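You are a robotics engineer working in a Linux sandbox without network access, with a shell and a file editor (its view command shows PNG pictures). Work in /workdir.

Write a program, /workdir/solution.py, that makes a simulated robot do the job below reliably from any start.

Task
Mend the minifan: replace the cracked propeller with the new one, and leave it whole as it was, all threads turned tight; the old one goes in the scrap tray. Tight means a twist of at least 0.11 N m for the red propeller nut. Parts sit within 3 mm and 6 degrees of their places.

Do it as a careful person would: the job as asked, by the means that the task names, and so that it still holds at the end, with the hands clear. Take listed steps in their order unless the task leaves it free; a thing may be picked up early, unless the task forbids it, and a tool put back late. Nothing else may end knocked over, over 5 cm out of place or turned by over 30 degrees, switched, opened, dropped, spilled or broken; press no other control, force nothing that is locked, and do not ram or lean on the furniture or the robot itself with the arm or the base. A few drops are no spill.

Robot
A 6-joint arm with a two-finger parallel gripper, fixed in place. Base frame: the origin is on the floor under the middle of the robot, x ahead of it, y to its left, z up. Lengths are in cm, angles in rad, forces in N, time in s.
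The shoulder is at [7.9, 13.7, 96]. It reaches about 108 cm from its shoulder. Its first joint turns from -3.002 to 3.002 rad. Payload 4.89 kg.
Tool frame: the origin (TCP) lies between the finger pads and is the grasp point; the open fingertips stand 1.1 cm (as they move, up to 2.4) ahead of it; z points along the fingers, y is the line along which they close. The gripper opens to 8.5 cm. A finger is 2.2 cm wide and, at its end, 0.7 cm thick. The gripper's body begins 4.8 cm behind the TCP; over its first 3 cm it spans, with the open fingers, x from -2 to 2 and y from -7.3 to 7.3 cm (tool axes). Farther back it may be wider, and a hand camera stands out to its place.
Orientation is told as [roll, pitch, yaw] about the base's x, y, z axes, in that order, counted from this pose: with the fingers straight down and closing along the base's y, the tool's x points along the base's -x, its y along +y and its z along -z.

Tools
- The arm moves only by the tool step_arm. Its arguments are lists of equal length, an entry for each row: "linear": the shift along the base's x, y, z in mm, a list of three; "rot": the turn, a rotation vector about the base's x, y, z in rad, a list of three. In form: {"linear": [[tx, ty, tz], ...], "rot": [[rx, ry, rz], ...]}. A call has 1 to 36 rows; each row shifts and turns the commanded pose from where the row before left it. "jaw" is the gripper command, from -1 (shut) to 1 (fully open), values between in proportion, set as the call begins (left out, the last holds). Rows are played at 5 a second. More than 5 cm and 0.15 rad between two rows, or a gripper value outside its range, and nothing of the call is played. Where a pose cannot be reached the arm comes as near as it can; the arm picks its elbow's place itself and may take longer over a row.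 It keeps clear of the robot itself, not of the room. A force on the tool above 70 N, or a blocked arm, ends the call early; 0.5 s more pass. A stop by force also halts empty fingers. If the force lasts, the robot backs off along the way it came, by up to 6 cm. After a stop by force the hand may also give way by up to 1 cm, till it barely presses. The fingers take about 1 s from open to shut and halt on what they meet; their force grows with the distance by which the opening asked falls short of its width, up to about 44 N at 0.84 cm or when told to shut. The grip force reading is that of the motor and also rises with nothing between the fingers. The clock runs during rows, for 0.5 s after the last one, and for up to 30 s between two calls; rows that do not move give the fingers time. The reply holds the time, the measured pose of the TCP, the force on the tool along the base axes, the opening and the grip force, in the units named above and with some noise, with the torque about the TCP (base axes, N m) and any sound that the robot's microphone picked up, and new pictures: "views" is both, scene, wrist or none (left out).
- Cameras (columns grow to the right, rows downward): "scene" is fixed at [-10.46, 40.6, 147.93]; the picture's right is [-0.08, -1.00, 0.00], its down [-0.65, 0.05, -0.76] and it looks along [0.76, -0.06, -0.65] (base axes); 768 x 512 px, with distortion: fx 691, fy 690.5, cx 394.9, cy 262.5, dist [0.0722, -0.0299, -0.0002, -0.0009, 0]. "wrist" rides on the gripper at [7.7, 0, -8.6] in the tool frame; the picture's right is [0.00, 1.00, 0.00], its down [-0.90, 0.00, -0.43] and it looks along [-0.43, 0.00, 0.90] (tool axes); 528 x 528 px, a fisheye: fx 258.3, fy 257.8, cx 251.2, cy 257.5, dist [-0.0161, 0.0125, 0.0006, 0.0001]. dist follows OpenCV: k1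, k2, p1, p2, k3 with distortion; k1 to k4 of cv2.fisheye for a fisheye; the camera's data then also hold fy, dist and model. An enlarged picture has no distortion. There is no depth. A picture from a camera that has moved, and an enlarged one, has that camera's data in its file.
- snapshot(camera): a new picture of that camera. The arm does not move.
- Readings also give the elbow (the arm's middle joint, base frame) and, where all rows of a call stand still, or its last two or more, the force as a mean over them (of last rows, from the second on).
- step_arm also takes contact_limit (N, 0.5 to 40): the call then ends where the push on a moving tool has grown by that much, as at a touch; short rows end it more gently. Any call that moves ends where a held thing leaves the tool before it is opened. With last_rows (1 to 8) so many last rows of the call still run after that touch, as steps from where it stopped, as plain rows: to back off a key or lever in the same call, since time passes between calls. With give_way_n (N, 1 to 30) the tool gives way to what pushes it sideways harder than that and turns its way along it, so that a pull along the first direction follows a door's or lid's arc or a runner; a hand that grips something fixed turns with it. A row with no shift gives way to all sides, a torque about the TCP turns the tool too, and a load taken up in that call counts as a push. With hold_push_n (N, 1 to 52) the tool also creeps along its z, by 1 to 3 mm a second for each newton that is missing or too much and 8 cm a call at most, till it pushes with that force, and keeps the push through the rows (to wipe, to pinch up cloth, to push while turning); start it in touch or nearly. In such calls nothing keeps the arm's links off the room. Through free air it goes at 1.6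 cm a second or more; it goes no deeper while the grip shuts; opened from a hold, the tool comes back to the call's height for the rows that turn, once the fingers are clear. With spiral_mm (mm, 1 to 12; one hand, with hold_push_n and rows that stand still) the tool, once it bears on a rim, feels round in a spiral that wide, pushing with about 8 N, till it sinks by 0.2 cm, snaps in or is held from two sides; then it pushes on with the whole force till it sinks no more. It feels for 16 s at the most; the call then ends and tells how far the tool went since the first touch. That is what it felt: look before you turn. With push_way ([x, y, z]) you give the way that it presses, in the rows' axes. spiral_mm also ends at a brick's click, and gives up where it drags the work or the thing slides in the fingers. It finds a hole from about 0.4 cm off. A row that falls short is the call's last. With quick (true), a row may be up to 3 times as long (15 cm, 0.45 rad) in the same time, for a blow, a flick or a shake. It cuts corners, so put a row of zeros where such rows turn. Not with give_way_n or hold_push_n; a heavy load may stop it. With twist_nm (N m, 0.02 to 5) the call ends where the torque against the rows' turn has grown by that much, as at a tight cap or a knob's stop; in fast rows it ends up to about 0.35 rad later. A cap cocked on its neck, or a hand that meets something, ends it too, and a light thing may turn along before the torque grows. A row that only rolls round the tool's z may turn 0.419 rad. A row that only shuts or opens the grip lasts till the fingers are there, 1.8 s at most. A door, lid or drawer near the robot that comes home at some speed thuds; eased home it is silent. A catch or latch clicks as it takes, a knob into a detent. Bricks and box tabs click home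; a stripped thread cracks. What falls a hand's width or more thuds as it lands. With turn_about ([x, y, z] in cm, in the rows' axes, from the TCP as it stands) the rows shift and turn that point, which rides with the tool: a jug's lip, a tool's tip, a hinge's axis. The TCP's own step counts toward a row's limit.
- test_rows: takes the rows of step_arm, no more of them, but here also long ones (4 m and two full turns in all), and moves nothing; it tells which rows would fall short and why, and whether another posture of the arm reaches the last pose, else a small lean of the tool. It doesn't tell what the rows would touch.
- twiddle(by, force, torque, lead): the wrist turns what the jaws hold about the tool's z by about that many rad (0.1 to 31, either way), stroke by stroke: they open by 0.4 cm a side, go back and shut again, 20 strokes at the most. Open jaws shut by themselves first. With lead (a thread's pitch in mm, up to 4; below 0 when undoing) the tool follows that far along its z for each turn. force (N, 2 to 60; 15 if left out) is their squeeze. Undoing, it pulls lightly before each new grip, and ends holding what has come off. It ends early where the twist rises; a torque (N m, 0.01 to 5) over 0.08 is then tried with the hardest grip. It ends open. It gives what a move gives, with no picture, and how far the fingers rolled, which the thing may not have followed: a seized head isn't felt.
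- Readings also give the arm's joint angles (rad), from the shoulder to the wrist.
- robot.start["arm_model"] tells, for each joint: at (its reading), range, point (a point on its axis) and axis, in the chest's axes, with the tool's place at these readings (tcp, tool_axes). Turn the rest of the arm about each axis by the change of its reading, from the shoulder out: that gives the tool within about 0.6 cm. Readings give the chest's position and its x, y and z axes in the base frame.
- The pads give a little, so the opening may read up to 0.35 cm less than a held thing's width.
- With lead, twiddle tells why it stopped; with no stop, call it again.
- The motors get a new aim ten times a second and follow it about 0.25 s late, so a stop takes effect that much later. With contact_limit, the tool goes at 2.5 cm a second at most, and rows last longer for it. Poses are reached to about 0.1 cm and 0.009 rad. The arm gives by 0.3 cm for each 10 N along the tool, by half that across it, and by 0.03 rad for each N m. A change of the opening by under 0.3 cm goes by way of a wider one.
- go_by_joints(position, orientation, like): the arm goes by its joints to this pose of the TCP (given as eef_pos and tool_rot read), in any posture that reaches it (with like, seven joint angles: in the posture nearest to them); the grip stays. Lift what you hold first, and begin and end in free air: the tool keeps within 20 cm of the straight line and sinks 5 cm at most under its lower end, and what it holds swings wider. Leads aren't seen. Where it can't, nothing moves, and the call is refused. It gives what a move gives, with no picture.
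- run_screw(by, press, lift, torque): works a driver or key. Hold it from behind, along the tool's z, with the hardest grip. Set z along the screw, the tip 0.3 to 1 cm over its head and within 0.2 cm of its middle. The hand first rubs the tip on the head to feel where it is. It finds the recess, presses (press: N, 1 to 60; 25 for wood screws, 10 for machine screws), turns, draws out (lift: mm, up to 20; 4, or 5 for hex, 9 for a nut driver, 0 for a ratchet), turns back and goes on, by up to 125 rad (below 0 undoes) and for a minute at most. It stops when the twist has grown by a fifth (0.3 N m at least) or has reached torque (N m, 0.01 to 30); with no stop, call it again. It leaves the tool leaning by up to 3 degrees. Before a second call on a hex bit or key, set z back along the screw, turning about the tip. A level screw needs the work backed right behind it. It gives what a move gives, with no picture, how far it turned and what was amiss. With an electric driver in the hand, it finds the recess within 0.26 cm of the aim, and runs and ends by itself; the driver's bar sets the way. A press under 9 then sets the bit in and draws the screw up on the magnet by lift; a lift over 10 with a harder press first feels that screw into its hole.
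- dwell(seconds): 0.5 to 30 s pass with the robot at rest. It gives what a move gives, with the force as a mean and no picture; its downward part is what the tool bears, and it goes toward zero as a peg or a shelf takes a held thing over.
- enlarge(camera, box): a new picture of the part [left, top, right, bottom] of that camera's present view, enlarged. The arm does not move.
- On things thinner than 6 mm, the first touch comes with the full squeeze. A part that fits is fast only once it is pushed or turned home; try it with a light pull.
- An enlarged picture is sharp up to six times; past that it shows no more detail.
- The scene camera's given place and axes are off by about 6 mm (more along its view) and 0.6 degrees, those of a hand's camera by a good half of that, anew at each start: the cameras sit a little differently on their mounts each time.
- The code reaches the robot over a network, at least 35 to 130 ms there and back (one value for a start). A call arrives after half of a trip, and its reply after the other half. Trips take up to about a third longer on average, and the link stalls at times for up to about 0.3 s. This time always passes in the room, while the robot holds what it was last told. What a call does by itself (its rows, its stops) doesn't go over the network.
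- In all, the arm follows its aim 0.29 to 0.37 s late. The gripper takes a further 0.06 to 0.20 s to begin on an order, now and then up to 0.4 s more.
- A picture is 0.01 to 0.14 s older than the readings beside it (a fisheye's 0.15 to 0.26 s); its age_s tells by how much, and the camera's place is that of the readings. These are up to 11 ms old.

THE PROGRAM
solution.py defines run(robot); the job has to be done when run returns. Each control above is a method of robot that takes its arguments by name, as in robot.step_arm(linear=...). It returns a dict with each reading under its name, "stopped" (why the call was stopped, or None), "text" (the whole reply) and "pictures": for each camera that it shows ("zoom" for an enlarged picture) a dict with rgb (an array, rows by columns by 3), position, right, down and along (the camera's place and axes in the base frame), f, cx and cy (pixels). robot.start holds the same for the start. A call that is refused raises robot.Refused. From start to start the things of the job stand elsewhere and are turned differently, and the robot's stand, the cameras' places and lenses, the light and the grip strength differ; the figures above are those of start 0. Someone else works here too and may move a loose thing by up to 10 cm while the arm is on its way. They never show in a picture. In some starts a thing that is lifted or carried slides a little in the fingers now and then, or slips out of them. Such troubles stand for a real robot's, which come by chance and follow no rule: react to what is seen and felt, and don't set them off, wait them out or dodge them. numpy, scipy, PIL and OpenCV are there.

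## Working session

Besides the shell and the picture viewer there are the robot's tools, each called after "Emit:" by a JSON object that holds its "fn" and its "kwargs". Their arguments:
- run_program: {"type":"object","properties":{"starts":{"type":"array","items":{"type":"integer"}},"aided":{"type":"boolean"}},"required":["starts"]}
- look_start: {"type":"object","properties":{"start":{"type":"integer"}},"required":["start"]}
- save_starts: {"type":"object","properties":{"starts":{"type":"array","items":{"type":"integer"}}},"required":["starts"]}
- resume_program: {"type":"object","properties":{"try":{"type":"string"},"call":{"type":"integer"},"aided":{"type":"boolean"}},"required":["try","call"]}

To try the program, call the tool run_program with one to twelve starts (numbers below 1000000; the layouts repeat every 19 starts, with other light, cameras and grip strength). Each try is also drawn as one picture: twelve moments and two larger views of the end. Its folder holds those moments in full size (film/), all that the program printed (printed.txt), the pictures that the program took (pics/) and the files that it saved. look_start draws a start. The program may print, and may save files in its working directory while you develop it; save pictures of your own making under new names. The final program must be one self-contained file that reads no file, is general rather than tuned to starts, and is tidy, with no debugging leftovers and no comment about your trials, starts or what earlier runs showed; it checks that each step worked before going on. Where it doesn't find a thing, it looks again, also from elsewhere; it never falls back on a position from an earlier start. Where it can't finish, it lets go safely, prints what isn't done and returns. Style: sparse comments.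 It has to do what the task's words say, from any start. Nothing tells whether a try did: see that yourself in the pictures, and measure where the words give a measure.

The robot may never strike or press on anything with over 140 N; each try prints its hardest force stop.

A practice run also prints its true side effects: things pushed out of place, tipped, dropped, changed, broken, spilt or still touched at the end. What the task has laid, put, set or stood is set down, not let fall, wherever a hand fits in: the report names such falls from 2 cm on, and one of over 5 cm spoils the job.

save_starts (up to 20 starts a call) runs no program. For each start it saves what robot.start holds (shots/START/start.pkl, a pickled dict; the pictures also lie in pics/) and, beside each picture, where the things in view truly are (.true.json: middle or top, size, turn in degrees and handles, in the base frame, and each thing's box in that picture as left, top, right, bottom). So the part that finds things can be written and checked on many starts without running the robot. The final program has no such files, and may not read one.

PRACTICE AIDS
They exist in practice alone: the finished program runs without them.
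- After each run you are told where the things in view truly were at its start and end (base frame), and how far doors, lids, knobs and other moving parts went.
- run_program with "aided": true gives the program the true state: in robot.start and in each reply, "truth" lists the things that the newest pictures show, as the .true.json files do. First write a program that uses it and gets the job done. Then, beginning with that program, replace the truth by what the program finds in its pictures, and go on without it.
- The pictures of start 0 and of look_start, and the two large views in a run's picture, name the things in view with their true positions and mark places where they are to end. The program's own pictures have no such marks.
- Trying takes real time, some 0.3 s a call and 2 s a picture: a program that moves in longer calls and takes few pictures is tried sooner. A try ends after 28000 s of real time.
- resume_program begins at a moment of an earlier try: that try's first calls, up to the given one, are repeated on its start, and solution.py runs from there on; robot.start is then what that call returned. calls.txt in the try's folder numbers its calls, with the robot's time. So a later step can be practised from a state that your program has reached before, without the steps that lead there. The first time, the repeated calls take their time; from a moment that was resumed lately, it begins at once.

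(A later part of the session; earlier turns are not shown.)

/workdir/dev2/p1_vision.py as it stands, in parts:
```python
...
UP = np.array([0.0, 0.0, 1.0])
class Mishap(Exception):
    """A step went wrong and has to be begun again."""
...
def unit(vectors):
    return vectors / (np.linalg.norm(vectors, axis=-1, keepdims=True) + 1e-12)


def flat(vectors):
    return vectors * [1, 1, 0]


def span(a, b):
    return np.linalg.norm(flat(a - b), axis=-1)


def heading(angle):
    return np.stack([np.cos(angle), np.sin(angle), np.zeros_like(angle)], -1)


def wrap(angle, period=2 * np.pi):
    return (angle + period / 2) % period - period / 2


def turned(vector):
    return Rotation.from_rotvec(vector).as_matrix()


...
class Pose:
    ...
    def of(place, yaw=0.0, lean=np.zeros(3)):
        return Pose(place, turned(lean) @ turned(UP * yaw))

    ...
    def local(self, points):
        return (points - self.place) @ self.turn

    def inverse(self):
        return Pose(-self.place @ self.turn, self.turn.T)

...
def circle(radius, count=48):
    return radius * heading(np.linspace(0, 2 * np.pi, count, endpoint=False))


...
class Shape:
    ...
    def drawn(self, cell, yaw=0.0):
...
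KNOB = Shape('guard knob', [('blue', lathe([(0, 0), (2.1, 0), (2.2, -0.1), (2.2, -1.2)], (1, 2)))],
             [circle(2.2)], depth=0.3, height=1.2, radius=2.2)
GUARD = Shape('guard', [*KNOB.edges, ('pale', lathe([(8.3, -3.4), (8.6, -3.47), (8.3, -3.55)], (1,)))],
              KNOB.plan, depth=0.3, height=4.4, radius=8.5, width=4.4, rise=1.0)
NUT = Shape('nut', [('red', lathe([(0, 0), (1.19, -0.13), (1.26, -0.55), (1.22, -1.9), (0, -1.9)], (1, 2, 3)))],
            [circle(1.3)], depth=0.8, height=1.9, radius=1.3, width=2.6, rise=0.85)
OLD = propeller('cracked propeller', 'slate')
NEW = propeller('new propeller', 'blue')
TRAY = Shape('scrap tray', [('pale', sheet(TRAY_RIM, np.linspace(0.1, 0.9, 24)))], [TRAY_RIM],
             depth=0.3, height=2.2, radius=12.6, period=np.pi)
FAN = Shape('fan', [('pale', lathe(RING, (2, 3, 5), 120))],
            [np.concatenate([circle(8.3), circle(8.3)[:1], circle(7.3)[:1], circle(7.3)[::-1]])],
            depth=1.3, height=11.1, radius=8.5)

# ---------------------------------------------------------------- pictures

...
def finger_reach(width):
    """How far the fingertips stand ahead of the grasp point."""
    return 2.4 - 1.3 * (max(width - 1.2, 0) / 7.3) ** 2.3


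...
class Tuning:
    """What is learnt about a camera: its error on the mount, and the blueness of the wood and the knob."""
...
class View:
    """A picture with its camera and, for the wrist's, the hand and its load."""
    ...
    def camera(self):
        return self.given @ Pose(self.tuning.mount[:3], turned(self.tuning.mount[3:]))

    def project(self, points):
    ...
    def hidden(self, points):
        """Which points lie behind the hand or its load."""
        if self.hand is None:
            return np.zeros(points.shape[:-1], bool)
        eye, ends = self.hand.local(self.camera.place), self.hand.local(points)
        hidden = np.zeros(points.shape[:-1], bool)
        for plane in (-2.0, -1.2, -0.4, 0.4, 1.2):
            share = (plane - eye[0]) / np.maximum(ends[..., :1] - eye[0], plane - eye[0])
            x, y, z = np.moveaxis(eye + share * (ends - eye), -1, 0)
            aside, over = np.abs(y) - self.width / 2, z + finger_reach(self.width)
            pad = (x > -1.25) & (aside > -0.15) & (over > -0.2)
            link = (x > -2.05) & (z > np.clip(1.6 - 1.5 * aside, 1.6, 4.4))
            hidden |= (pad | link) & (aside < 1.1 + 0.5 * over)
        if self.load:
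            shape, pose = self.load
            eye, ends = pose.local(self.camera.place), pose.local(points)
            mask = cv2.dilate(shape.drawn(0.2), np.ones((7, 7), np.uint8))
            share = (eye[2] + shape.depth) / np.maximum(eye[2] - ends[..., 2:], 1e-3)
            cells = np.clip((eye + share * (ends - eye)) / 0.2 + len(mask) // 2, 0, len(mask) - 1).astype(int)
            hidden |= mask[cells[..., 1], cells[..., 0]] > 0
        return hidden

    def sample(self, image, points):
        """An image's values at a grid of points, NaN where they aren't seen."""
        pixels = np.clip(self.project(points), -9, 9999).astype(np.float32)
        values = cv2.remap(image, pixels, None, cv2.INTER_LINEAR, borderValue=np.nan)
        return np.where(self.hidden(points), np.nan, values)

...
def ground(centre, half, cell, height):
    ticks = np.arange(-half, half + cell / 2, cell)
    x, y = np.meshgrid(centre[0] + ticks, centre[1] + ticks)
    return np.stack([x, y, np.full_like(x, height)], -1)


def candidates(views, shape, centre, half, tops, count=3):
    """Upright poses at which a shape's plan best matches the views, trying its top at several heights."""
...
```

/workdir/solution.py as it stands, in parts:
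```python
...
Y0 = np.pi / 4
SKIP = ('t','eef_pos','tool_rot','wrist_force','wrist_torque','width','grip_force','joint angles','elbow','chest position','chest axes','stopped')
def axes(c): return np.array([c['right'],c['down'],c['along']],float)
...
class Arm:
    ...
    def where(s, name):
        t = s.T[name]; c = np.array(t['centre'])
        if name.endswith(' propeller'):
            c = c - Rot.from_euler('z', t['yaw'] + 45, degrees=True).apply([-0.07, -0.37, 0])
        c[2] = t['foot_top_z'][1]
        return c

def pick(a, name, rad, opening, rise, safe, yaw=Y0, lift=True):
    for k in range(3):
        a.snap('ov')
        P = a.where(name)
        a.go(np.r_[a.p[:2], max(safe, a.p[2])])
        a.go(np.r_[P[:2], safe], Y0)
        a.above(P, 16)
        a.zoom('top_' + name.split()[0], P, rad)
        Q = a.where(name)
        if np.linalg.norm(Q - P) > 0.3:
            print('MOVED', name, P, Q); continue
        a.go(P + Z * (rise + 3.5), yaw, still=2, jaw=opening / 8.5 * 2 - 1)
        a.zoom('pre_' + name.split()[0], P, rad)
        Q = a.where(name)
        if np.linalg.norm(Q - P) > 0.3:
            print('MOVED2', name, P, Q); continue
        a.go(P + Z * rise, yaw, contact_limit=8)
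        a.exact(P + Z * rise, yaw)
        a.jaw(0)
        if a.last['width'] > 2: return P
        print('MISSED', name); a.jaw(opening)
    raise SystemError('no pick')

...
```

View /tmp/m1.png

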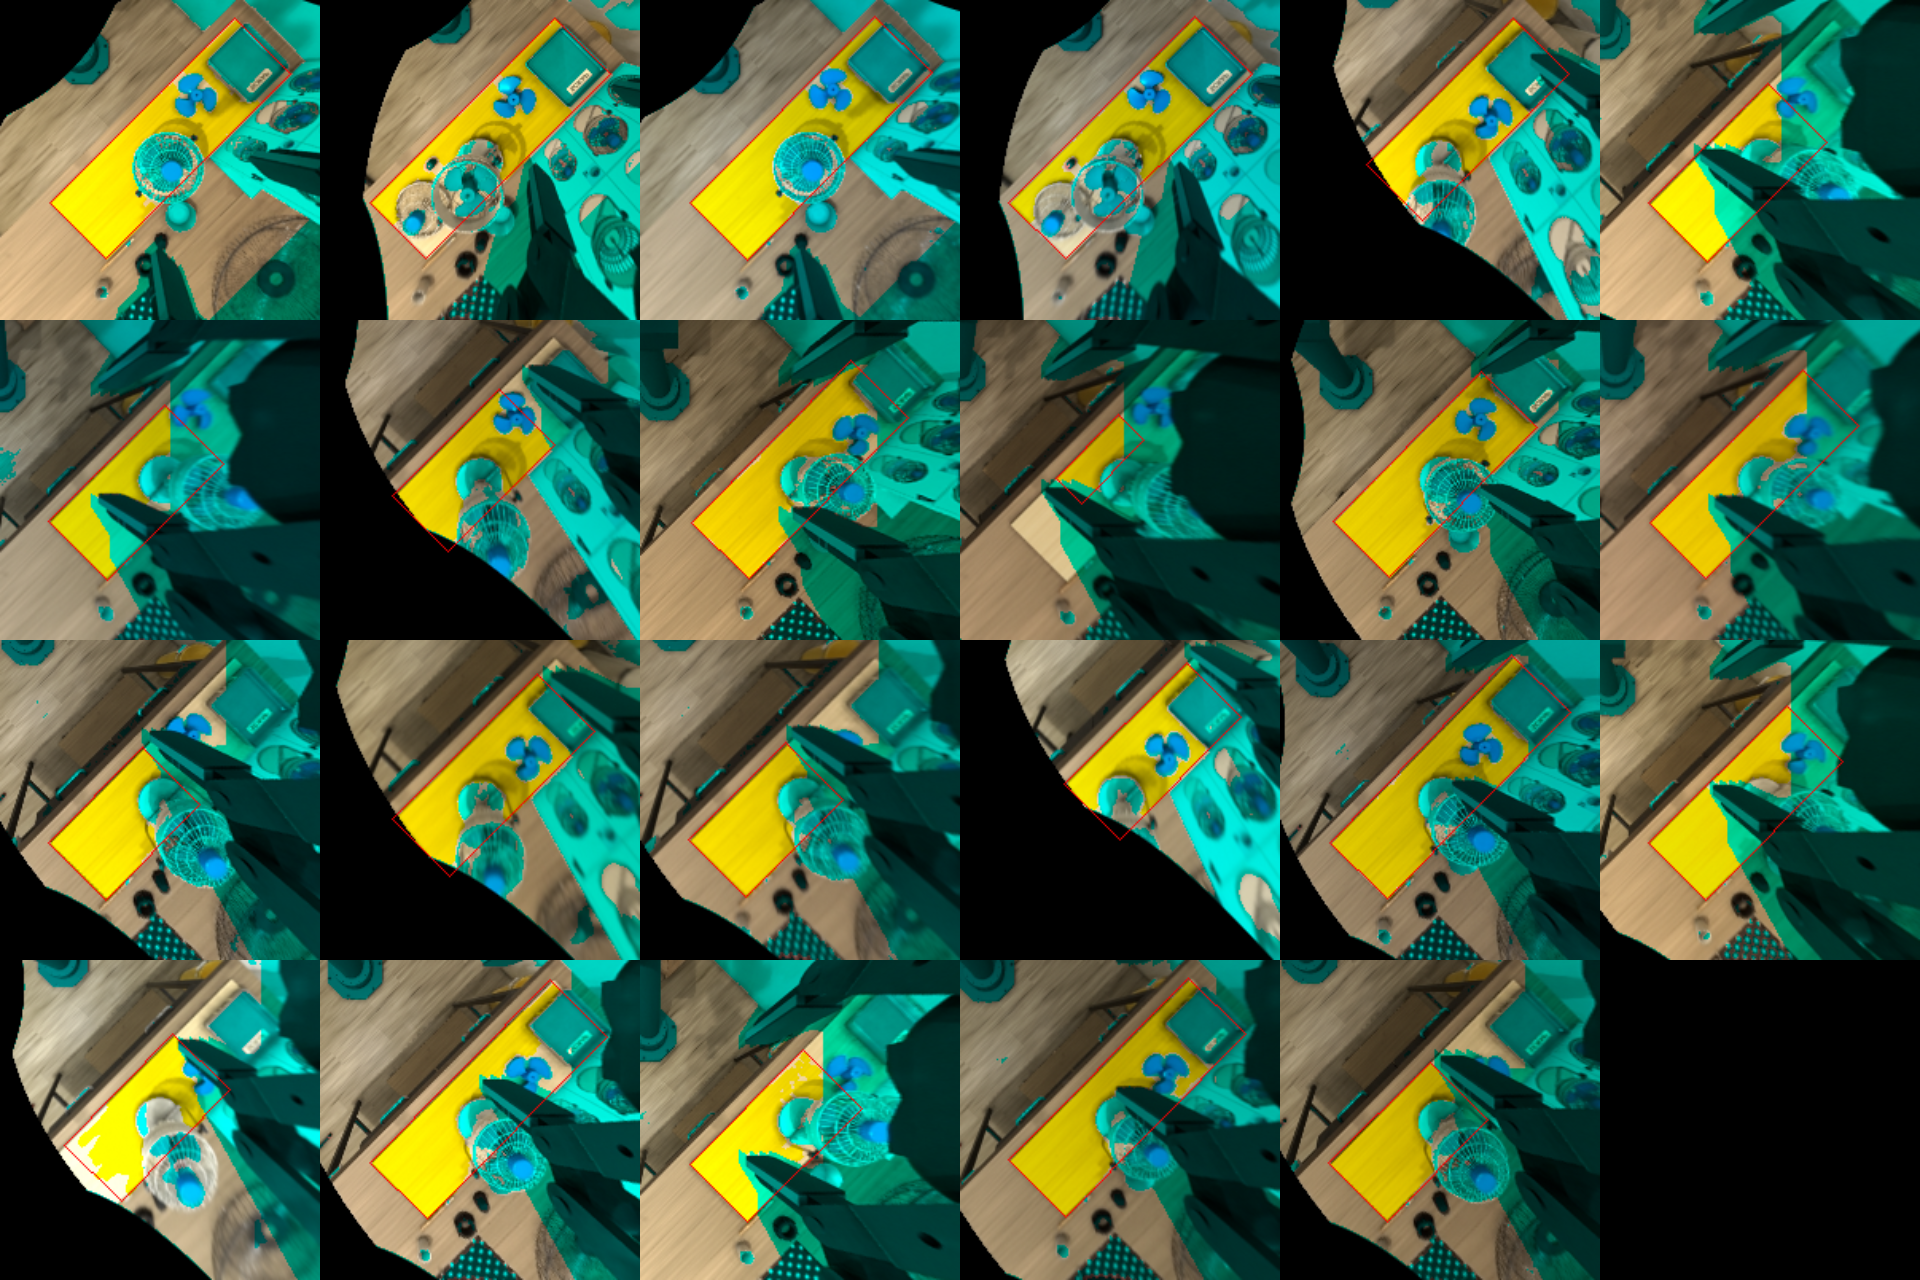

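```bash
cd /workdir/dev2
python - <<'E'
s=open('p1_vision.py').read()
s=s.replace("""            mask = cv2.dilate(shape.drawn(0.2), np.ones((7, 7), np.uint8))
            share = (eye[2] + shape.depth) / np.maximum(eye[2] - ends[..., 2:], 1e-3)
            cells = np.clip((eye + share * (ends - eye)) / 0.2 + len(mask) // 2, 0, len(mask) - 1).astype(int)
            hidden |= mask[cells[..., 1], cells[..., 0]] > 0
""","""            share = (eye[2] + 0.7 * shape.height) / np.maximum(eye[2] - ends[..., 2:], 1e-3)
            hidden |= span(eye + share * (ends - eye), 0) < shape.radius + 0.8
""")
s+='''

def find_board(view, fan):
    """The board under the fan as a pose and half sizes, and the places of whatever else lies on it."""
    grid = ground(fan, 50, 0.5, fan[2] - FAN.height)
    away, straw = span(grid, fan), view.sample(cv2.blur(view.straw, (3, 3)), grid)
    tint, red = view.sample(view.tint('blue'), grid), view.sample(view.redness, grid) > 0.2
    wood = (tint < 0.12) & ~red
    if np.sum(wood & (away < 30)) < 2000:
        raise Mishap('no wood is seen around the fan')
    low, high = np.percentile(straw[wood & (away < 30)], [25, 75])
    labels, _ = ndimage.label(ndimage.binary_opening(wood & (straw > low + min(0.015, (high - low) / 2)), iterations=2))
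    mask = np.isin(labels, 1 + np.flatnonzero(np.bincount(labels[away < 20])[1:] > 60))
    if mask.sum() < 1500:
        raise Mishap('the board under the fan is not seen')
    centre, sizes, degrees = cv2.minAreaRect(np.float32(grid[mask][:, :2]))
    board = Pose.of([*centre, grid[0, 0, 2]], np.radians(degrees + 90 * (sizes[1] > sizes[0])))
    halves = np.sort(sizes)[::-1] / 2
    inside = (np.abs(board.local(grid)[..., :2]) < halves - 1).all(-1)
    clutter = ndimage.binary_opening((tint > 0.33) | red) & inside & (away > 2 * FAN.radius)
    return board, halves, grid[::2, ::2][clutter[::2, ::2]]
'''
open('p1_vision.py','w').write(s)
E
cat > p2_arm.py <<'E'


# ---------------------------------------------------------------- the arm

def hand_balls(opening):
    """Balls that enclose the hand, as places in its frame and radii."""
    side = [(x, opening / 2 + 0.35, 0.55 - finger_reach(opening), 0.55) for x in (-0.6, 0.6)]
    side = np.array([*side, (0, opening / 2 + 1.2, 1.6, 1.4), (0, 5.3, 5.2, 2.1)])
    return np.vstack([side, side * [1, -1, 1, 1], (0, 0, 9.5, 4.6), (-7.7, 0, 9.5, 3.4)])


class Arm:
    """Moves the hand, whose frame has z up along the fingers and y across them."""

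    def __init__(self, robot):
        self.robot, self.reading = robot, robot.start
        self.aim = self.pose
        model = robot.start['arm_model']
        points, axes = np.array(model['point']), np.array(model['axis'])
        self.pivot = points[0] + robot.start['chest position']
        self.aside = (points[6] - points[0]) @ axes[1]
        self.length = np.linalg.norm(np.cross(np.diff(points[[1, 3, 4]], axis=0), axes[1]), axis=1).sum()
        self.link = abs((points[6] - points[4]) @ axes[5])
        self.wrist = abs((points[5] - model['tcp']) @ axes[6])

    @property
    def pose(self):
        return Pose(self.reading['eef_pos'], Rotation.from_euler('xyz', self.reading['tool_rot']).as_matrix())

    @property
    def width(self):
        return self.reading['width']

    @property
    def twist(self):
        return self.reading['wrist_torque'][2]

    def bearing(self, places):
        """The yaw at which the last joint is in the middle of its range."""
        x, y, _ = np.moveaxis(places - self.pivot, -1, 0)
        return np.arctan2(y, x) - np.arcsin(self.aside / np.maximum(np.hypot(x, y), self.aside))

    def slack(self, places, axis=UP):
        """How much farther the arm could stretch."""
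        wrists = places + self.wrist * axis
        out = heading(self.bearing(wrists))
        slope = np.arctan2(out @ axis, axis[2])
        return self.length - np.hypot(np.sum((wrists - self.pivot) * out, -1) - self.link * np.cos(slope),
                                      wrists[..., 2] - self.pivot[2] + self.link * np.sin(slope))

    def within_reach(self, pose):
        place = pose.place.copy()
        while self.slack(place, pose.axis) < 0.15 and span(place, self.pivot) > 40:
            place -= 0.1 * unit(flat(place - self.pivot))
        return Pose(place, pose.turn)

    def follow(self, path, **options):
        """Goes through poses, one a row; tells whether it came to the end."""
        for first in range(0, len(path), 36):
            poses = [self.aim, *path[first:first + 36]]
            self.reading = self.robot.step_arm(
                linear=[(10 * (b.place - a.place)).tolist() for a, b in zip(poses, poses[1:])],
                rot=[Rotation.from_matrix(b.turn @ a.turn.T).as_rotvec().tolist() for a, b in zip(poses, poses[1:])],
                **options)
            self.update_aim(poses[0], poses[-1])
            if self.reading['stopped']:
                return False
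        return True

    def update_aim(self, start, end):
        """Keeps track of the commanded pose, to which the rows are relative."""
        measured, stopped = self.pose, self.reading['stopped']
        if stopped and "row's line" in stopped:
            way = unit(end.place - start.place)
            end, stopped = Pose(start.place + way * (way @ (measured.place - start.place)), start.turn), None
        shift, turn = measured.place - end.place, Rotation.from_matrix(measured.turn @ end.turn.T).as_rotvec()
        lost = stopped or np.linalg.norm(shift) > 0.45 or np.linalg.norm(turn) > 0.025
        gain = 1 if lost else 0.2 * (np.linalg.norm(self.reading['wrist_force']) < 2)
        self.aim = Pose(end.place + gain * shift, turned(gain * turn) @ end.turn)

    def move(self, goal, step=4.5, rest=0, **options):
        start, goal = self.aim, self.within_reach(goal)
        ends = np.array([[*pose.place, self.bearing(pose.place) + wrap(pose.yaw - self.bearing(pose.place)), *pose.lean]
                         for pose in (start, goal)])
        change = ends[1] - ends[0]
        count = int(max(np.linalg.norm(change[:3]) / step, (abs(change[3]) + np.linalg.norm(change[4:])) / 0.14)) + 1
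        path = [Pose.of(row[:3], row[3], row[4:]) for row in np.linspace(*ends, count + 1)[1:]]
        return self.follow(path + [goal] * rest, **options)

    def shift(self, vector, step=4.5, **options):
        return self.move(Pose(self.aim.place + vector, self.aim.turn), step, **options)

    def spin(self, angle, step, rise=0.0, about=None, **options):
        """Turns about the hand's own axis or that of another pose, rising meanwhile."""
        about = about or self.aim
        grip = about.inverse() @ self.aim
        shares = np.linspace(0, 1, int(abs(angle) / step) + 2)[1:]
        return self.follow([about @ Pose.of(UP * rise * share, angle * share) @ grip for share in shares], **options)

    def roll_to(self, angle):
        """Rolls the hand to that angle from the middle of the last joint's range."""
        self.spin(angle + self.reading['joint angles'][6], 0.4)

    def grip(self, opening):
        self.follow([self.aim], jaw=jaw(opening))


def jaw(opening):
    return float(np.clip(opening / 4.25 - 1, -1, 1))
E
cat > p3_job.py <<'E'


# ---------------------------------------------------------------- the job

SEATS = {GUARD: 3.2, NUT: 1.0, OLD: -0.9, NEW: -0.9}     # heights of the parts' tops over the shaft's tip
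THREAD, PITCH = 0.6, 0.1
STROKE = 2.8            # the hand rolls this far to either side
TIGHT = 0.2             # N m; the task asks for 0.11 at least
WIDE = 8.5
ATTEMPTS = 6

LYING = [1, 1, 1e-3, 1e-3, 1e-3, 0.2]
STANDING = [3, 3, 3, 1e-3, 1e-3, 0.2]
LOOSE = [2, 2, 2, 0.4, 0.4, 0.4]
HELD = [0.3, 0.02, 0.3, 0.005, 0.05, 0.02]


def opening_for(shape):
    return shape.width + 1.6


class Job:
    def __init__(self, robot):
        self.robot, self.arm = robot, Arm(robot)
        self.tuning = Tuning(np.zeros(6))
        self.first_view = View(robot.start['pictures']['wrist'], self.tuning, self.arm.pose)
        self.poses = {}                 # where the things lie, as far as known
        self.load = self.in_hand = self.at_grasp = None
        self.board = self.halves = self.clutter = self.fan = self.blades = None

    # ------------------------------------------------------------ seeing

    def look(self, place=None, radius=np.inf, past_load=True):
        """A wrist picture, enlarged around a place where that much fits in."""
        hand, first = self.arm.pose, self.first_view
        point = first.hand(hand.local(hand.place if place is None else place))
        half = max(44, first.picture['f'] * (radius + 1) / np.linalg.norm(point - first.camera.place))
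        if half > 150:
            picture = self.robot.snapshot(camera='wrist')['pictures']['wrist']
        else:
            middle = np.clip(first.project(point), half, len(first.light) - half)
            box = [int(edge) for edge in (*(middle - half), *(middle + half))]
            picture = self.robot.enlarge(camera='wrist', box=box)['pictures']['zoom']
        load = (self.load, hand @ self.in_hand) if self.load and past_load else None
        return View(picture, self.tuning, hand, self.arm.width, load)

    def over(self, place, height, turn=0.0, lean=0.0):
        """The hand's pose over a place, turned from its easiest yaw and leaning about the fingers' line."""
        yaw = self.arm.bearing(place) + turn
        return Pose.of(flat(place) + UP * height, yaw, lean * heading(yaw + np.pi / 2))

    def knob_guesses(self):
        """Places that look like the guard's knob: in the scene camera's picture, then all around."""
        height = self.first_view.hand.place[2]
        view = View(self.robot.snapshot(camera='scene')['pictures']['scene'], Tuning(np.zeros(6)))
        for bearing in (0.0, 0.9, 0.0, -0.9, None):
            guesses = candidates([view], GUARD, self.arm.pivot + [25, 0, 0], 100, np.arange(45, height, 3), 12)
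            fits = sorted((fit([view], GUARD, guess, STANDING, 1.0) for guess in guesses), key=lambda pair: -pair[1])
            yield from (pose.place for pose, support in fits[:2] if support > 0.3)
            if bearing is not None:
                self.arm.move(self.over(self.arm.pivot + 55 * heading(bearing), height), rest=3)
                view = self.look()

    def find_guard(self):
        """Finds the guard from above; gives its pose and the last picture."""
        for guess in self.knob_guesses():
            height, views = max(self.first_view.hand.place[2], guess[2] + 20), []
            self.arm.shift(UP * (height - self.arm.aim.place[2]), jaw=jaw(WIDE))
            out = heading(self.arm.bearing(guess))
            for offset in (12 * np.cross(out, UP) - 8 * out, -3 * out):
                self.arm.move(self.over(guess + offset, height), rest=3)
                views.append(self.look())
            for pose in candidates(views, GUARD, guess, 18, np.arange(guess[2] - 15, height - 5)):
                pose, support = fit(views, GUARD, pose, STANDING, 1.0)
                if support > 0.55:
                    return pose, views[-1]
        raise Mishap('the fan is not found')

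    def survey(self):
        guard, overview = self.find_guard()
        knob = guard.place
        around = np.array([circle(radius) for radius in (14, 17, 20)]) + knob - UP * (SEATS[GUARD] + FAN.height)
        self.tuning.wood = np.nanmedian(overview.sample(overview.blueness, around))
        self.tuning.blue = np.nanmedian(overview.sample(overview.blueness, circle(1)[None] + knob))
        views = []
        for rise, turn, lean in ((12, 0, 0), (4.5, 1.5, 0.4), (4.5, 1.5, -0.25), (4.5, 0, 0), (4.5, -1.5, -0.25),
                                 (4.5, -1.5, 0.4)):
            self.arm.move(self.over(knob, knob[2] + rise, turn, lean), rest=4)
            views.append(self.look(knob, KNOB.radius))
            knob = fit(views[-1:], KNOB, Pose(knob), LYING, 1.5)[0].place
        knob, quality = calibrate(views, knob)
        if quality < 0.6:
            self.tuning.mount = np.zeros(6)
            raise Mishap('the pictures of the knob do not agree')
        self.fan = knob - UP * SEATS[GUARD]
        self.poses[GUARD] = Pose(knob)
        self.board, self.halves, self.clutter = find_board(overview, self.fan)
        for shape in (NEW, TRAY):
            for pose, support in self.spotted([overview], shape, [self.board.place[2] + shape.height]):
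                if support > 0.55:
                    self.poses.setdefault(shape, pose)

    def spotted(self, views, shape, tops):
        """Where a thing may be in wide views, with the support for each place, best first."""
        fits = [fit(views, shape, guess, STANDING if len(views) > 1 else LYING, 1.2)
                for guess in candidates(views, shape, self.board.place, self.halves[0] + 15, tops, 5)]
        margin = 0 if shape is TRAY else 12
        return sorted((pair for pair in fits if abs(self.board.local(pair[0].place)[1]) < self.halves[1] + margin),
                      key=lambda pair: -pair[1])

    def inspect(self, shape, guess):
        """Fits a thing's whole pose to two close views."""
        views = []
        for turn in (-0.7, 0.7):
            self.travel(self.over(guess.place, max(self.ceiling, guess.place[2] + 6), turn))
            views.append(self.look(guess.place, shape.radius + 2))
        return fit(views, shape, fit(views, shape, guess, STANDING, 2.0)[0], LOOSE, 1.0)

    def search(self, shape):
        """Looks for a thing from several places along the board."""
        floor, views = self.board.place[2], []
        stations = self.board(np.outer([-0.6, 0, 0.6], [self.halves[0], 0, 0]))
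        for station in sorted(stations, key=lambda place: span(place, self.arm.aim.place)):
            self.travel(self.over(station - 3 * heading(self.arm.bearing(station)), self.ceiling + 9), WIDE)
            views.append(self.look())
            tops = floor + shape.height + (np.zeros(1) if shape in (FAN, TRAY) else np.arange(0, FAN.height + 2, 1.5))
            for guess, support in self.spotted(views, shape, tops)[:2] if len(views) > 1 else []:
                if shape in (FAN, TRAY):
                    pose, support = fit(views, shape, Pose.of(flat(guess.place) + UP * tops[0], guess.yaw), LYING, 1.0)
                else:
                    pose, support = self.inspect(shape, guess)
                if support > 0.5:
                    return pose
        raise Mishap(f'the {shape.name} is not found')

    def pose_of(self, shape):
        if shape not in self.poses:
            self.poses[shape] = self.search(shape)
        return self.poses[shape]

    def confirm(self, shape, spread=LYING):
        """Looks from here whether a thing is still where it was, and refines its pose."""
        pose = self.poses.pop(shape)
        pose, support = fit([self.look(pose.place, shape.radius)], shape, pose, spread, 1.0)
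        if support < 0.55:
            raise Mishap(f'the {shape.name} is not where it was')
        self.poses[shape] = pose
        return pose

    def confirm_fan(self, leeway=0.0):
        """Looks from here where the fan stands; a shift within the leeway is taken for noise."""
        pose, support = fit([self.look()], FAN, Pose(self.fan), LYING, 1.2)
        if support < 0.35:
            pose = self.search(FAN)
        if span(pose.place, self.fan) > leeway:
            for shape in [shape for shape in self.poses if self.on_shaft(shape)]:
                self.poses[shape].place += pose.place - self.fan
            self.fan = pose.place

    def on_shaft(self, shape):
        return shape in self.poses and span(self.poses[shape].place, self.fan) < 1

    # ------------------------------------------------------------ finding room

    @property
    def ceiling(self):
        """The height at which the hand and its load pass over everything."""
        tops = [pose.place[2] + 3.9 + shape.radius * np.sin(pose.tilt) / 2 for shape, pose in self.poses.items()]
        return max([self.fan[2] + 7.3, *tops])

    def posts(self, besides):
        """The things around as upright posts: the middle of the top and a radius."""
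        posts = [np.c_[circle(10, 60) + self.fan - UP * 0.6, np.full(60, 0.4)], [[*self.fan - UP * 9, 8]]]
        for shape, pose in self.poses.items():
            if shape is not besides:
                points = pose(shape.points[::2])
                posts += [np.c_[points, np.full(len(points), 0.2)], [[*pose(-UP * shape.height), 0.6 * shape.radius]]]
        return np.vstack(posts)

    def clearance(self, hand, shape):
        balls, posts = hand_balls(opening_for(shape)), self.posts(shape)
        offsets = hand(balls[:, :3])[:, None] - posts[:, :3]
        aside = np.maximum(span(offsets, 0) - posts[:, 3], 0)
        return np.min(np.hypot(aside, np.maximum(offsets[..., 2], 0)) - balls[:, 3:])

    def roomiest(self, shape, pose, grip):
        """The hand's pose on a thing, turned about that thing's axis to where it has room."""
        turns = np.linspace(-2.6, 2.6, 27)
        hands = [Pose.of(pose.place, self.arm.bearing(pose.place) + turn, pose.lean) @ grip for turn in turns]
        return hands[np.argmax([min(self.clearance(hand, shape), 1.2) for hand in hands] - 0.25 * np.abs(turns))]

    def free_spot(self, shape):
        """A place for a thing on the board, clear of the rest and within reach."""
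        spots = ground(self.board.place, self.halves[0], 0.7, self.board.place[2] + shape.height).reshape(-1, 3)
        inside = np.min(self.halves - np.abs(self.board.local(spots)[:, :2]), 1) - 2 - 0.35 * shape.radius
        spots, inside = spots[inside > 0], inside[inside > 0]
        posts = np.vstack([self.posts(shape), np.c_[self.clutter, np.zeros(len(self.clutter))]])
        needed = np.maximum(shape.radius, np.where(posts[:, 2] > spots[0, 2] + 4, 4.5, 3))
        room = np.min(span(spots[:, None], posts[:, :3]) - posts[:, 3] - needed, 1)
        margin = np.min([inside, room, self.arm.slack(flat(spots) + UP * self.ceiling) + 0.5], 0)
        if margin.max() < 0:
            raise Mishap(f'there is no room for the {shape.name}')
        return spots[np.argmax(np.minimum(margin, 4) - 0.02 * span(spots, self.fan))]

    # ------------------------------------------------------------ handling

    def check_load(self):
        if self.load and self.arm.width < self.load.width - 0.9:
            shape, self.load = self.load, None
            raise Mishap(f'the {shape.name} slipped out of the fingers')

    def go(self, goal, step=4.5, **options):
        """Moves the hand; tells whether it came there without a touch."""
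        arrived = self.arm.move(goal, step, **options)
        self.check_load()
        if not arrived and 'contact_limit' not in options:
            raise Mishap('the arm was stopped on its way')
        return arrived

    def lift(self, height, step=4.5, **options):
        return self.go(Pose(self.arm.aim.place + UP * height, self.arm.aim.turn), step, **options)

    def travel(self, goal, opening=None):
        """Goes over the top of everything to a pose and comes to rest there."""
        height = max(self.ceiling, goal.place[2])
        if span(goal.place, self.arm.aim.place) > 1 and self.arm.aim.place[2] < self.ceiling - 0.3:
            self.lift(self.ceiling - self.arm.aim.place[2])
        options = {} if self.load or opening is None else {'jaw': jaw(opening)}
        if span(goal.place, self.arm.aim.place) > 1 and height > goal.place[2] + 0.3:
            self.go(Pose(flat(goal.place) + UP * height, goal.turn), rest=1, **options)
        self.go(goal, rest=3, **options)

    def grasp(self, shape):
        for _ in range(3):
            pose = self.pose_of(shape)
            hand = self.roomiest(shape, pose, Pose(UP * shape.rise))
            self.travel(hand @ Pose(UP * 3), opening_for(shape))
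            if span(self.confirm(shape).place, pose.place) < 0.7:
                break
        pose = self.poses.pop(shape)
        hand = Pose(pose(UP * shape.rise), hand.turn)
        self.go(hand @ Pose(UP * 2.2))
        if not self.go(hand, 0.5, contact_limit=6) and self.arm.pose.place[2] > hand.place[2] + 0.25:
            raise Mishap(f'the fingers met something over the {shape.name}')
        self.arm.grip(0)
        if abs(self.arm.width - shape.width) > 0.4:
            self.arm.grip(opening_for(shape))
            raise Mishap(f'the fingers missed the {shape.name}')
        self.load, self.in_hand = shape, self.arm.pose.inverse() @ pose
        self.in_hand.place[1] = 0
        self.at_grasp = self.in_hand, self.load_as_seen()

    def load_as_seen(self):
        hand = self.arm.pose
        view = self.look(hand(self.in_hand.place), self.load.radius, past_load=False)
        return hand.inverse() @ fit([view], self.load, hand @ self.in_hand, HELD, 0.8, hand.turn)[0]

    def check_slide(self):
        """Follows a slide in the fingers by comparing with how the load looked when it was grasped."""
        known, seen = self.at_grasp
        self.in_hand = self.load_as_seen() @ seen.inverse() @ known

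    def release(self):
        shape, self.load = self.load, None
        self.poses[shape] = self.arm.pose @ self.in_hand
        self.arm.grip(opening_for(shape))
        self.go(self.arm.aim @ Pose(UP * 3), rest=3)

    def pull_is_resisted(self):
        """Pulls lightly at the load; comes back if it holds."""
        start = self.arm.aim
        resisted = not self.lift(0.6, 0.1, rest=2, contact_limit=3)
        if resisted:
            self.go(start)
        return resisted

    def unscrew(self):
        self.fan = flat(self.arm.pose(self.in_hand.place)) + UP * self.fan[2]
        lead = PITCH * STROKE / np.pi
        for stroke in range(12):
            self.arm.grip(opening_for(NUT))
            self.arm.roll_to(-STROKE)
            self.arm.grip(0)
            self.check_load()
            self.arm.spin(0.4, 0.05 if stroke == 0 else 0.4)
            self.arm.spin(2 * STROKE - 0.4, 0.4, lead)
            if not self.pull_is_resisted():
                self.in_hand = Pose(-UP * NUT.rise)
                self.at_grasp = self.in_hand, self.load_as_seen()
                return
        self.release()
        raise Mishap('the nut does not come off')

    def fetch(self, shape):
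        """Takes a thing and lifts it clear."""
        if self.load is not shape:
            self.grasp(shape)
            pose = self.arm.pose @ self.in_hand
            if span(pose.place, self.fan) < 1:
                if shape is NUT:
                    self.unscrew()
                self.lift(4.2 if shape.period else 1.6, 0.6)
        self.lift(max(self.ceiling - self.arm.aim.place[2], 0), 3)

    def hand_for(self, place):
        """The hand's pose that puts the load upright at a place."""
        grip = Pose.of(self.in_hand.place, 0, self.in_hand.lean).inverse()
        return self.roomiest(self.load, Pose(place), grip)

    def set_down(self, place):
        """Lowers the load till it bears on something, and lets go if that is at the place."""
        self.travel(self.hand_for(place + UP * 0) @ Pose(UP * 3.2))
        self.check_slide()
        hand = self.hand_for(place)
        self.go(hand @ Pose(UP * 3))
        touched = not (self.go(hand @ Pose(UP * 0.8), 0.5, contact_limit=4)
                       and self.lift(-2.2, 0.2, contact_limit=3))
        shape, miss = self.load, self.arm.pose.place[2] - hand.place[2]
        if not touched or miss > 1:
            self.clutter = np.vstack([self.clutter, place])
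            raise Mishap(f'the {shape.name} did not come to stand where it should')
        self.release()
        self.poses[shape] = Pose.of(flat(self.poses[shape].place) + UP * place[2], self.poses[shape].yaw)
        self.confirm(shape)

    def put_aside(self, shape):
        if self.load or span(self.pose_of(shape).place, self.fan) < FAN.radius + shape.radius + 1:
            self.fetch(shape)
            self.set_down(self.free_spot(shape))

    def bring_to_fan(self, shape, turn=None):
        """Holds a part just over the fan, on its axis."""
        self.fetch(shape)
        across = heading(self.arm.bearing(self.fan) + np.pi / 2)
        across *= np.sign(across @ (self.arm.aim.place - self.fan) + 1e-6)
        self.travel(self.over(self.fan + across * (shape.radius + 6), self.ceiling))
        self.confirm_fan(leeway=0.35)
        top = self.fan + UP * (shape.height + (1.2 if shape is not GUARD else 1.7))
        for last in (False, True):
            yaw = self.arm.bearing(self.fan) + self.in_hand.yaw + (turn or 0)
            if shape is NEW:
                yaw += wrap(self.blades - yaw, shape.period)
            hand = Pose.of(top, yaw) @ self.in_hand.inverse()
            self.travel(hand)
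            if not last:
                self.check_slide()
        return hand

    def gap(self):
        """How far the load is over its seat."""
        return self.arm.pose(self.in_hand.place)[2] - self.fan[2] - SEATS[self.load]

    def lower(self, hand, gap, step, force):
        """Lowers the load along the axis to that gap; tells whether it touched on the way."""
        drop = hand(self.in_hand.place)[2] - self.fan[2] - SEATS[self.load] - gap
        return not self.go(Pose(hand.place - UP * drop, hand.turn), step, contact_limit=force)

    def feel_for_shaft(self):
        self.arm.follow([self.arm.aim] * 3, hold_push_n=6, spiral_mm=4)
        self.check_load()

    def confirm_seated(self, shape, leeway):
        """Checks from two sides that a part sits upright on the fan's axis at its height."""
        seat = self.fan + UP * SEATS[shape]
        pose, support = self.inspect(shape, Pose.of(seat, self.poses.pop(shape).yaw))
        self.confirm_fan()
        if support > 0.45:
            self.poses[shape] = pose
        if support < 0.45 or span(pose.place, self.fan) > 0.35 or abs(pose.place[2] - seat[2]) > leeway:
            raise Mishap(f'the {shape.name} is not on its seat')

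    # ------------------------------------------------------------ the steps

    def remove_guard(self):
        self.put_aside(GUARD)
        self.poses[NUT] = Pose(self.fan + UP * SEATS[NUT])

    def remove_nut(self):
        self.put_aside(NUT)
        self.travel(self.over(self.fan, self.ceiling), WIDE)
        self.confirm_fan()
        view, seat = self.look(self.fan, OLD.radius), Pose(self.fan + UP * SEATS[OLD])
        fits = [fit([view], OLD, Pose.of(seat.place, yaw), LYING, 1.0) for yaw in np.arange(0, OLD.period, 0.2)]
        self.poses[OLD], _ = max(fits, key=lambda pair: pair[1])
        self.blades = self.poses[OLD].yaw

    def scrap_old(self):
        self.pose_of(TRAY)
        self.fetch(OLD)
        tray = self.pose_of(TRAY).place
        self.travel(self.over(tray + 4 * heading(self.arm.bearing(tray)), self.ceiling))
        self.set_down(flat(self.confirm(TRAY).place) + UP * (self.board.place[2] + 0.4 + OLD.height))

    def mount_new(self):
        if not self.load:
            self.travel(self.over(self.fan, self.ceiling), WIDE)
            self.confirm_fan()
        hand = self.bring_to_fan(NEW)
        touched = self.lower(hand, -0.8, 0.3, 6)
        if self.gap() > 0.7:
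            self.feel_for_shaft()
            touched = self.lower(self.arm.aim, -0.8, 0.3, 8)
        if not touched or self.gap() > 0.7:
            raise Mishap('the new propeller does not slide onto the shaft')
        self.release()
        self.confirm_seated(NEW, 0.3)

    def start_nut(self):
        hand = self.bring_to_fan(NUT, STROKE)
        self.lower(hand, -0.3, 0.1, 3)
        for feel in (False, True):
            if feel:
                self.lift(-1.2, 0.1, contact_limit=3)
                self.arm.spin(2 * STROKE, 0.14, about=self.arm.aim @ self.in_hand)
                self.feel_for_shaft()
            self.lift(-0.05)
            self.arm.spin(-2 * STROKE, 0.14, -0.12, about=self.arm.aim @ self.in_hand, twist_nm=0.12)
            if self.pull_is_resisted():
                self.release()
                self.poses[NUT] = Pose(self.fan + UP * (SEATS[NUT] + THREAD - PITCH))
                return
        raise Mishap('the nut does not catch the thread')

    def snug(self):
        """Turns on in small steps while the twist grows; tells whether the nut got tight."""
        twists = []
        while self.arm.reading['joint angles'][6] < STROKE + 0.1 and len(twists) < 30:
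            self.arm.spin(-0.03, 0.1)
            twists.append(self.arm.twist)
            if len(twists) >= 3 and np.mean(twists[-3:]) > TIGHT:
                return True
            if len(twists) >= 8 and np.mean(twists[-4:]) < 0.06:
                break
        return False

    def tighten_nut(self):
        self.grasp(NUT)
        axis = flat(self.arm.pose(self.in_hand.place)) + UP * (self.fan[2] + SEATS[NUT] + NUT.rise + 0.1)
        self.load = None
        for _ in range(14):
            self.arm.grip(opening_for(NUT))
            self.go(Pose.of(axis, self.arm.aim.yaw))
            self.arm.roll_to(STROKE)
            self.arm.grip(0)
            if not self.arm.spin(-2 * STROKE, 0.2, -PITCH * STROKE / np.pi, twist_nm=0.09) and self.snug():
                break
        else:
            self.arm.grip(opening_for(NUT))
            raise Mishap('the nut does not get tight')
        self.load, self.in_hand = NUT, Pose(-UP * NUT.rise)
        self.release()
        self.confirm_seated(NUT, 0.3)

    def mount_guard(self):
        hand = self.bring_to_fan(GUARD)
        self.lower(hand, -0.6, 0.15, 12)
        if self.gap() > 0.7:
            raise Mishap('the guard does not go onto the fan')
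        self.release()
        self.confirm_seated(GUARD, 0.25)

    def withdraw(self):
        """Sets down what the hand still holds and takes the hand away."""
        if self.load:
            self.set_down(self.free_spot(self.load))
        if self.fan is not None:
            self.travel(self.over(self.fan - 15 * heading(self.arm.bearing(self.fan)), self.ceiling + 12), WIDE)

    def attempt(self, step):
        for _ in range(ATTEMPTS):
            try:
                step()
                return True
            except (Mishap, self.robot.Refused) as mishap:
                print(f'Trying again: {mishap}.')
        return False


def run(robot):
    job = Job(robot)
    steps = [('find the fan', job.survey), ('take the guard off', job.remove_guard),
             ('take the nut off', job.remove_nut), ('put the cracked propeller in the scrap tray', job.scrap_old),
             ('put the new propeller on', job.mount_new), ('start the nut', job.start_nut),
             ('tighten the nut', job.tighten_nut), ('put the guard on', job.mount_guard)]
    while steps and job.attempt(steps[0][1]):
        steps.pop(0)
    job.attempt(job.withdraw)
    print('Not done: ' + '; '.join(name for name, _ in steps) + '.' if steps else 'The minifan is mended.')
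E
cat > p4_dev.py <<'E'


# ================================================================ DEV HOOKS
import pickle as _pk, sys as _sys, traceback as _tb
_S = dict(n=0, T={}, job=None)
_N = {'guard': 'small wire guard', 'guard knob': 'small wire guard', 'nut': 'red propeller nut', 'cracked propeller': 'cracked propeller', 'new propeller': 'new propeller', 'fan': 'desk minifan', 'scrap tray': 'scrap tray'}
def _r(x, n=2): return str(np.round(np.asarray(x, float), n).tolist()).replace(' ', '')
def _who(skip=('follow', 'move', 'go', 'shift', 'lift', 'spin', 'grip', 'look', '<genexpr>', '<listcomp>', 'attempt', 'run', '_run')):
    f, out = _sys._getframe(2), []
    while f and len(out) < 2:
        if f.f_code.co_name not in skip and not f.f_code.co_name.startswith('_'): out.append(f.f_code.co_name)
        f = f.f_back
    return '<'.join(out)
def _true(shape):
    t = _S['T'].get(_N[shape.name])
    if t is None: return None, None
    y = np.radians(t['yaw'] + 45)
    if shape is TRAY: return Pose.of(np.r_[t.get('top', t.get('centre'))[:2], 75.1], np.radians(t['yaw'])), 0
    c = np.r_[t['centre'][:2], t['foot_top_z'][1]]
    if shape.period: c = c - turned(UP * y) @ [-.07, -.37, 0]
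    return Pose.of(c, y), t['tilt']
def _err(shape, p):
    t, tilt = _true(shape)
    return '' if t is None else 'ERR %s truetilt %s' % (_r(p.place - t.place), tilt)
_follow, _look, _fit, _cal, _slide, _run = Arm.follow, Job.look, fit, calibrate, Job.check_slide, run
def _f(self, path, **o):
    ok = _follow(self, path, **o); l = self.reading
    x = [s for s in l['text'].split('\n') if s.startswith(('heard', 'out of')) or ('hold_push_n' in o and ':' in s and s.split(':')[0] not in l)]
    print('%6.1f %s n%d %s %s y%.2f e%s F%s T%.2f w%.2f %s %s' % (l['t'], _who(), len(path), ''.join(k[0] for k in o), _r(l['eef_pos']), self.pose.yaw, _r(self.pose.place - path[-1].place), _r(l['wrist_force'], 1), l['wrist_torque'][2], l['width'], (l['stopped'] or '')[11:52], ' '.join(x)[:200 if 'hold_push_n' in o else 50]))
    return ok
class _Robot:
    def __init__(s, r): s.r = r
    def __getattr__(s, k):
        f = getattr(s.r, k)
        if k not in ('snapshot', 'enlarge'): return f
        def g(**kw):
            rep = f(**kw); _S['T'] = {t['name']: t for t in rep.get('truth', [])}; return rep
        return g
def _l(self, *a, **k):
    v = _look(self, *a, **k); _S['n'] += 1
    pic = dict(v.picture); pic['rgb'] = cv2.imencode('.png', pic['rgb'])[1]
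    _pk.dump(dict(picture=pic, hand=(v.hand.place, v.hand.turn), width=v.width, truth=_S['T'], load=self.load and (self.load.name, self.in_hand.place, self.in_hand.turn), tuning=(self.tuning.mount, self.tuning.wood, self.tuning.blue)), open('%03d_%s.pkl' % (_S['n'], _who().replace('<', '-')), 'wb'))
    print('  PIC', _S['n'], _who())
    return v
def fit(views, shape, pose, spread, *a):
    p, q = _fit(views, shape, pose, spread, *a)
    if q > 0.3 or _who().split('<')[0] not in ('knob_guesses', 'remove_nut'):
        print('    fit', _who(), shape.name, _r(p.place), 'moved', _r(p.place - pose.place), 'tilt %.1f q %.2f' % (np.degrees(p.tilt), q), _err(shape, p))
    return p, q
def calibrate(views, knob):
    k, q = _cal(views, knob); t = views[0].tuning
    print('    CAL', _r(k), 'q %.2f' % q, _r(t.mount, 3), _r([t.wood, t.blue]), _err(GUARD, Pose(k)))
    return k, q
def _s(self):
    _slide(self); h = self.arm.pose
    print('    SLIDE', self.load.name, _r(self.in_hand.place), 'tilt %.1f' % np.degrees(self.in_hand.tilt), 'was', _r(self.at_grasp[0].place), 'true', _true(self.load)[0] and _r(h.local(_true(self.load)[0].place)), _true(self.load)[1])
Arm.follow, Job.look, Job.check_slide = _f, _l, _s
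def run(robot):
    try: _run(_Robot(robot))
    except Exception: print(_tb.format_exc()); raise
E
cat > build.sh <<'E'
cd /workdir/dev2
cat p1_vision.py p2_arm.py p3_job.py > core.py
if [ "$1" = final ]; then cp core.py ../solution.py; else cat core.py p4_dev.py > ../solution.py; fi
python -c "import ast;ast.parse(open('../solution.py').read())" && python -m pyflakes core.py 2>/dev/null; wc -l core.py
E
sh build.sh; python -c "
import sys; sys.path.insert(0,'/workdir'); import solution, pickle, numpy as np
class R: start=pickle.load(open('/workdir/shots/3/start.pkl','rb'))
a=solution.Arm(R); print(a.pivot,a.aside,a.length,a.link,a.wrist,a.bearing(a.pose.place),a.slack(np.array([51.3,78.1,91.4])))"
```

```text
989 core.py
[ 6.010e+00 -2.000e-02  9.598e+01] 13.398821000000002 81.70924174461891 9.993526999999998 24.199006000000004 0.10543247657980959 0.012648595269212137
```

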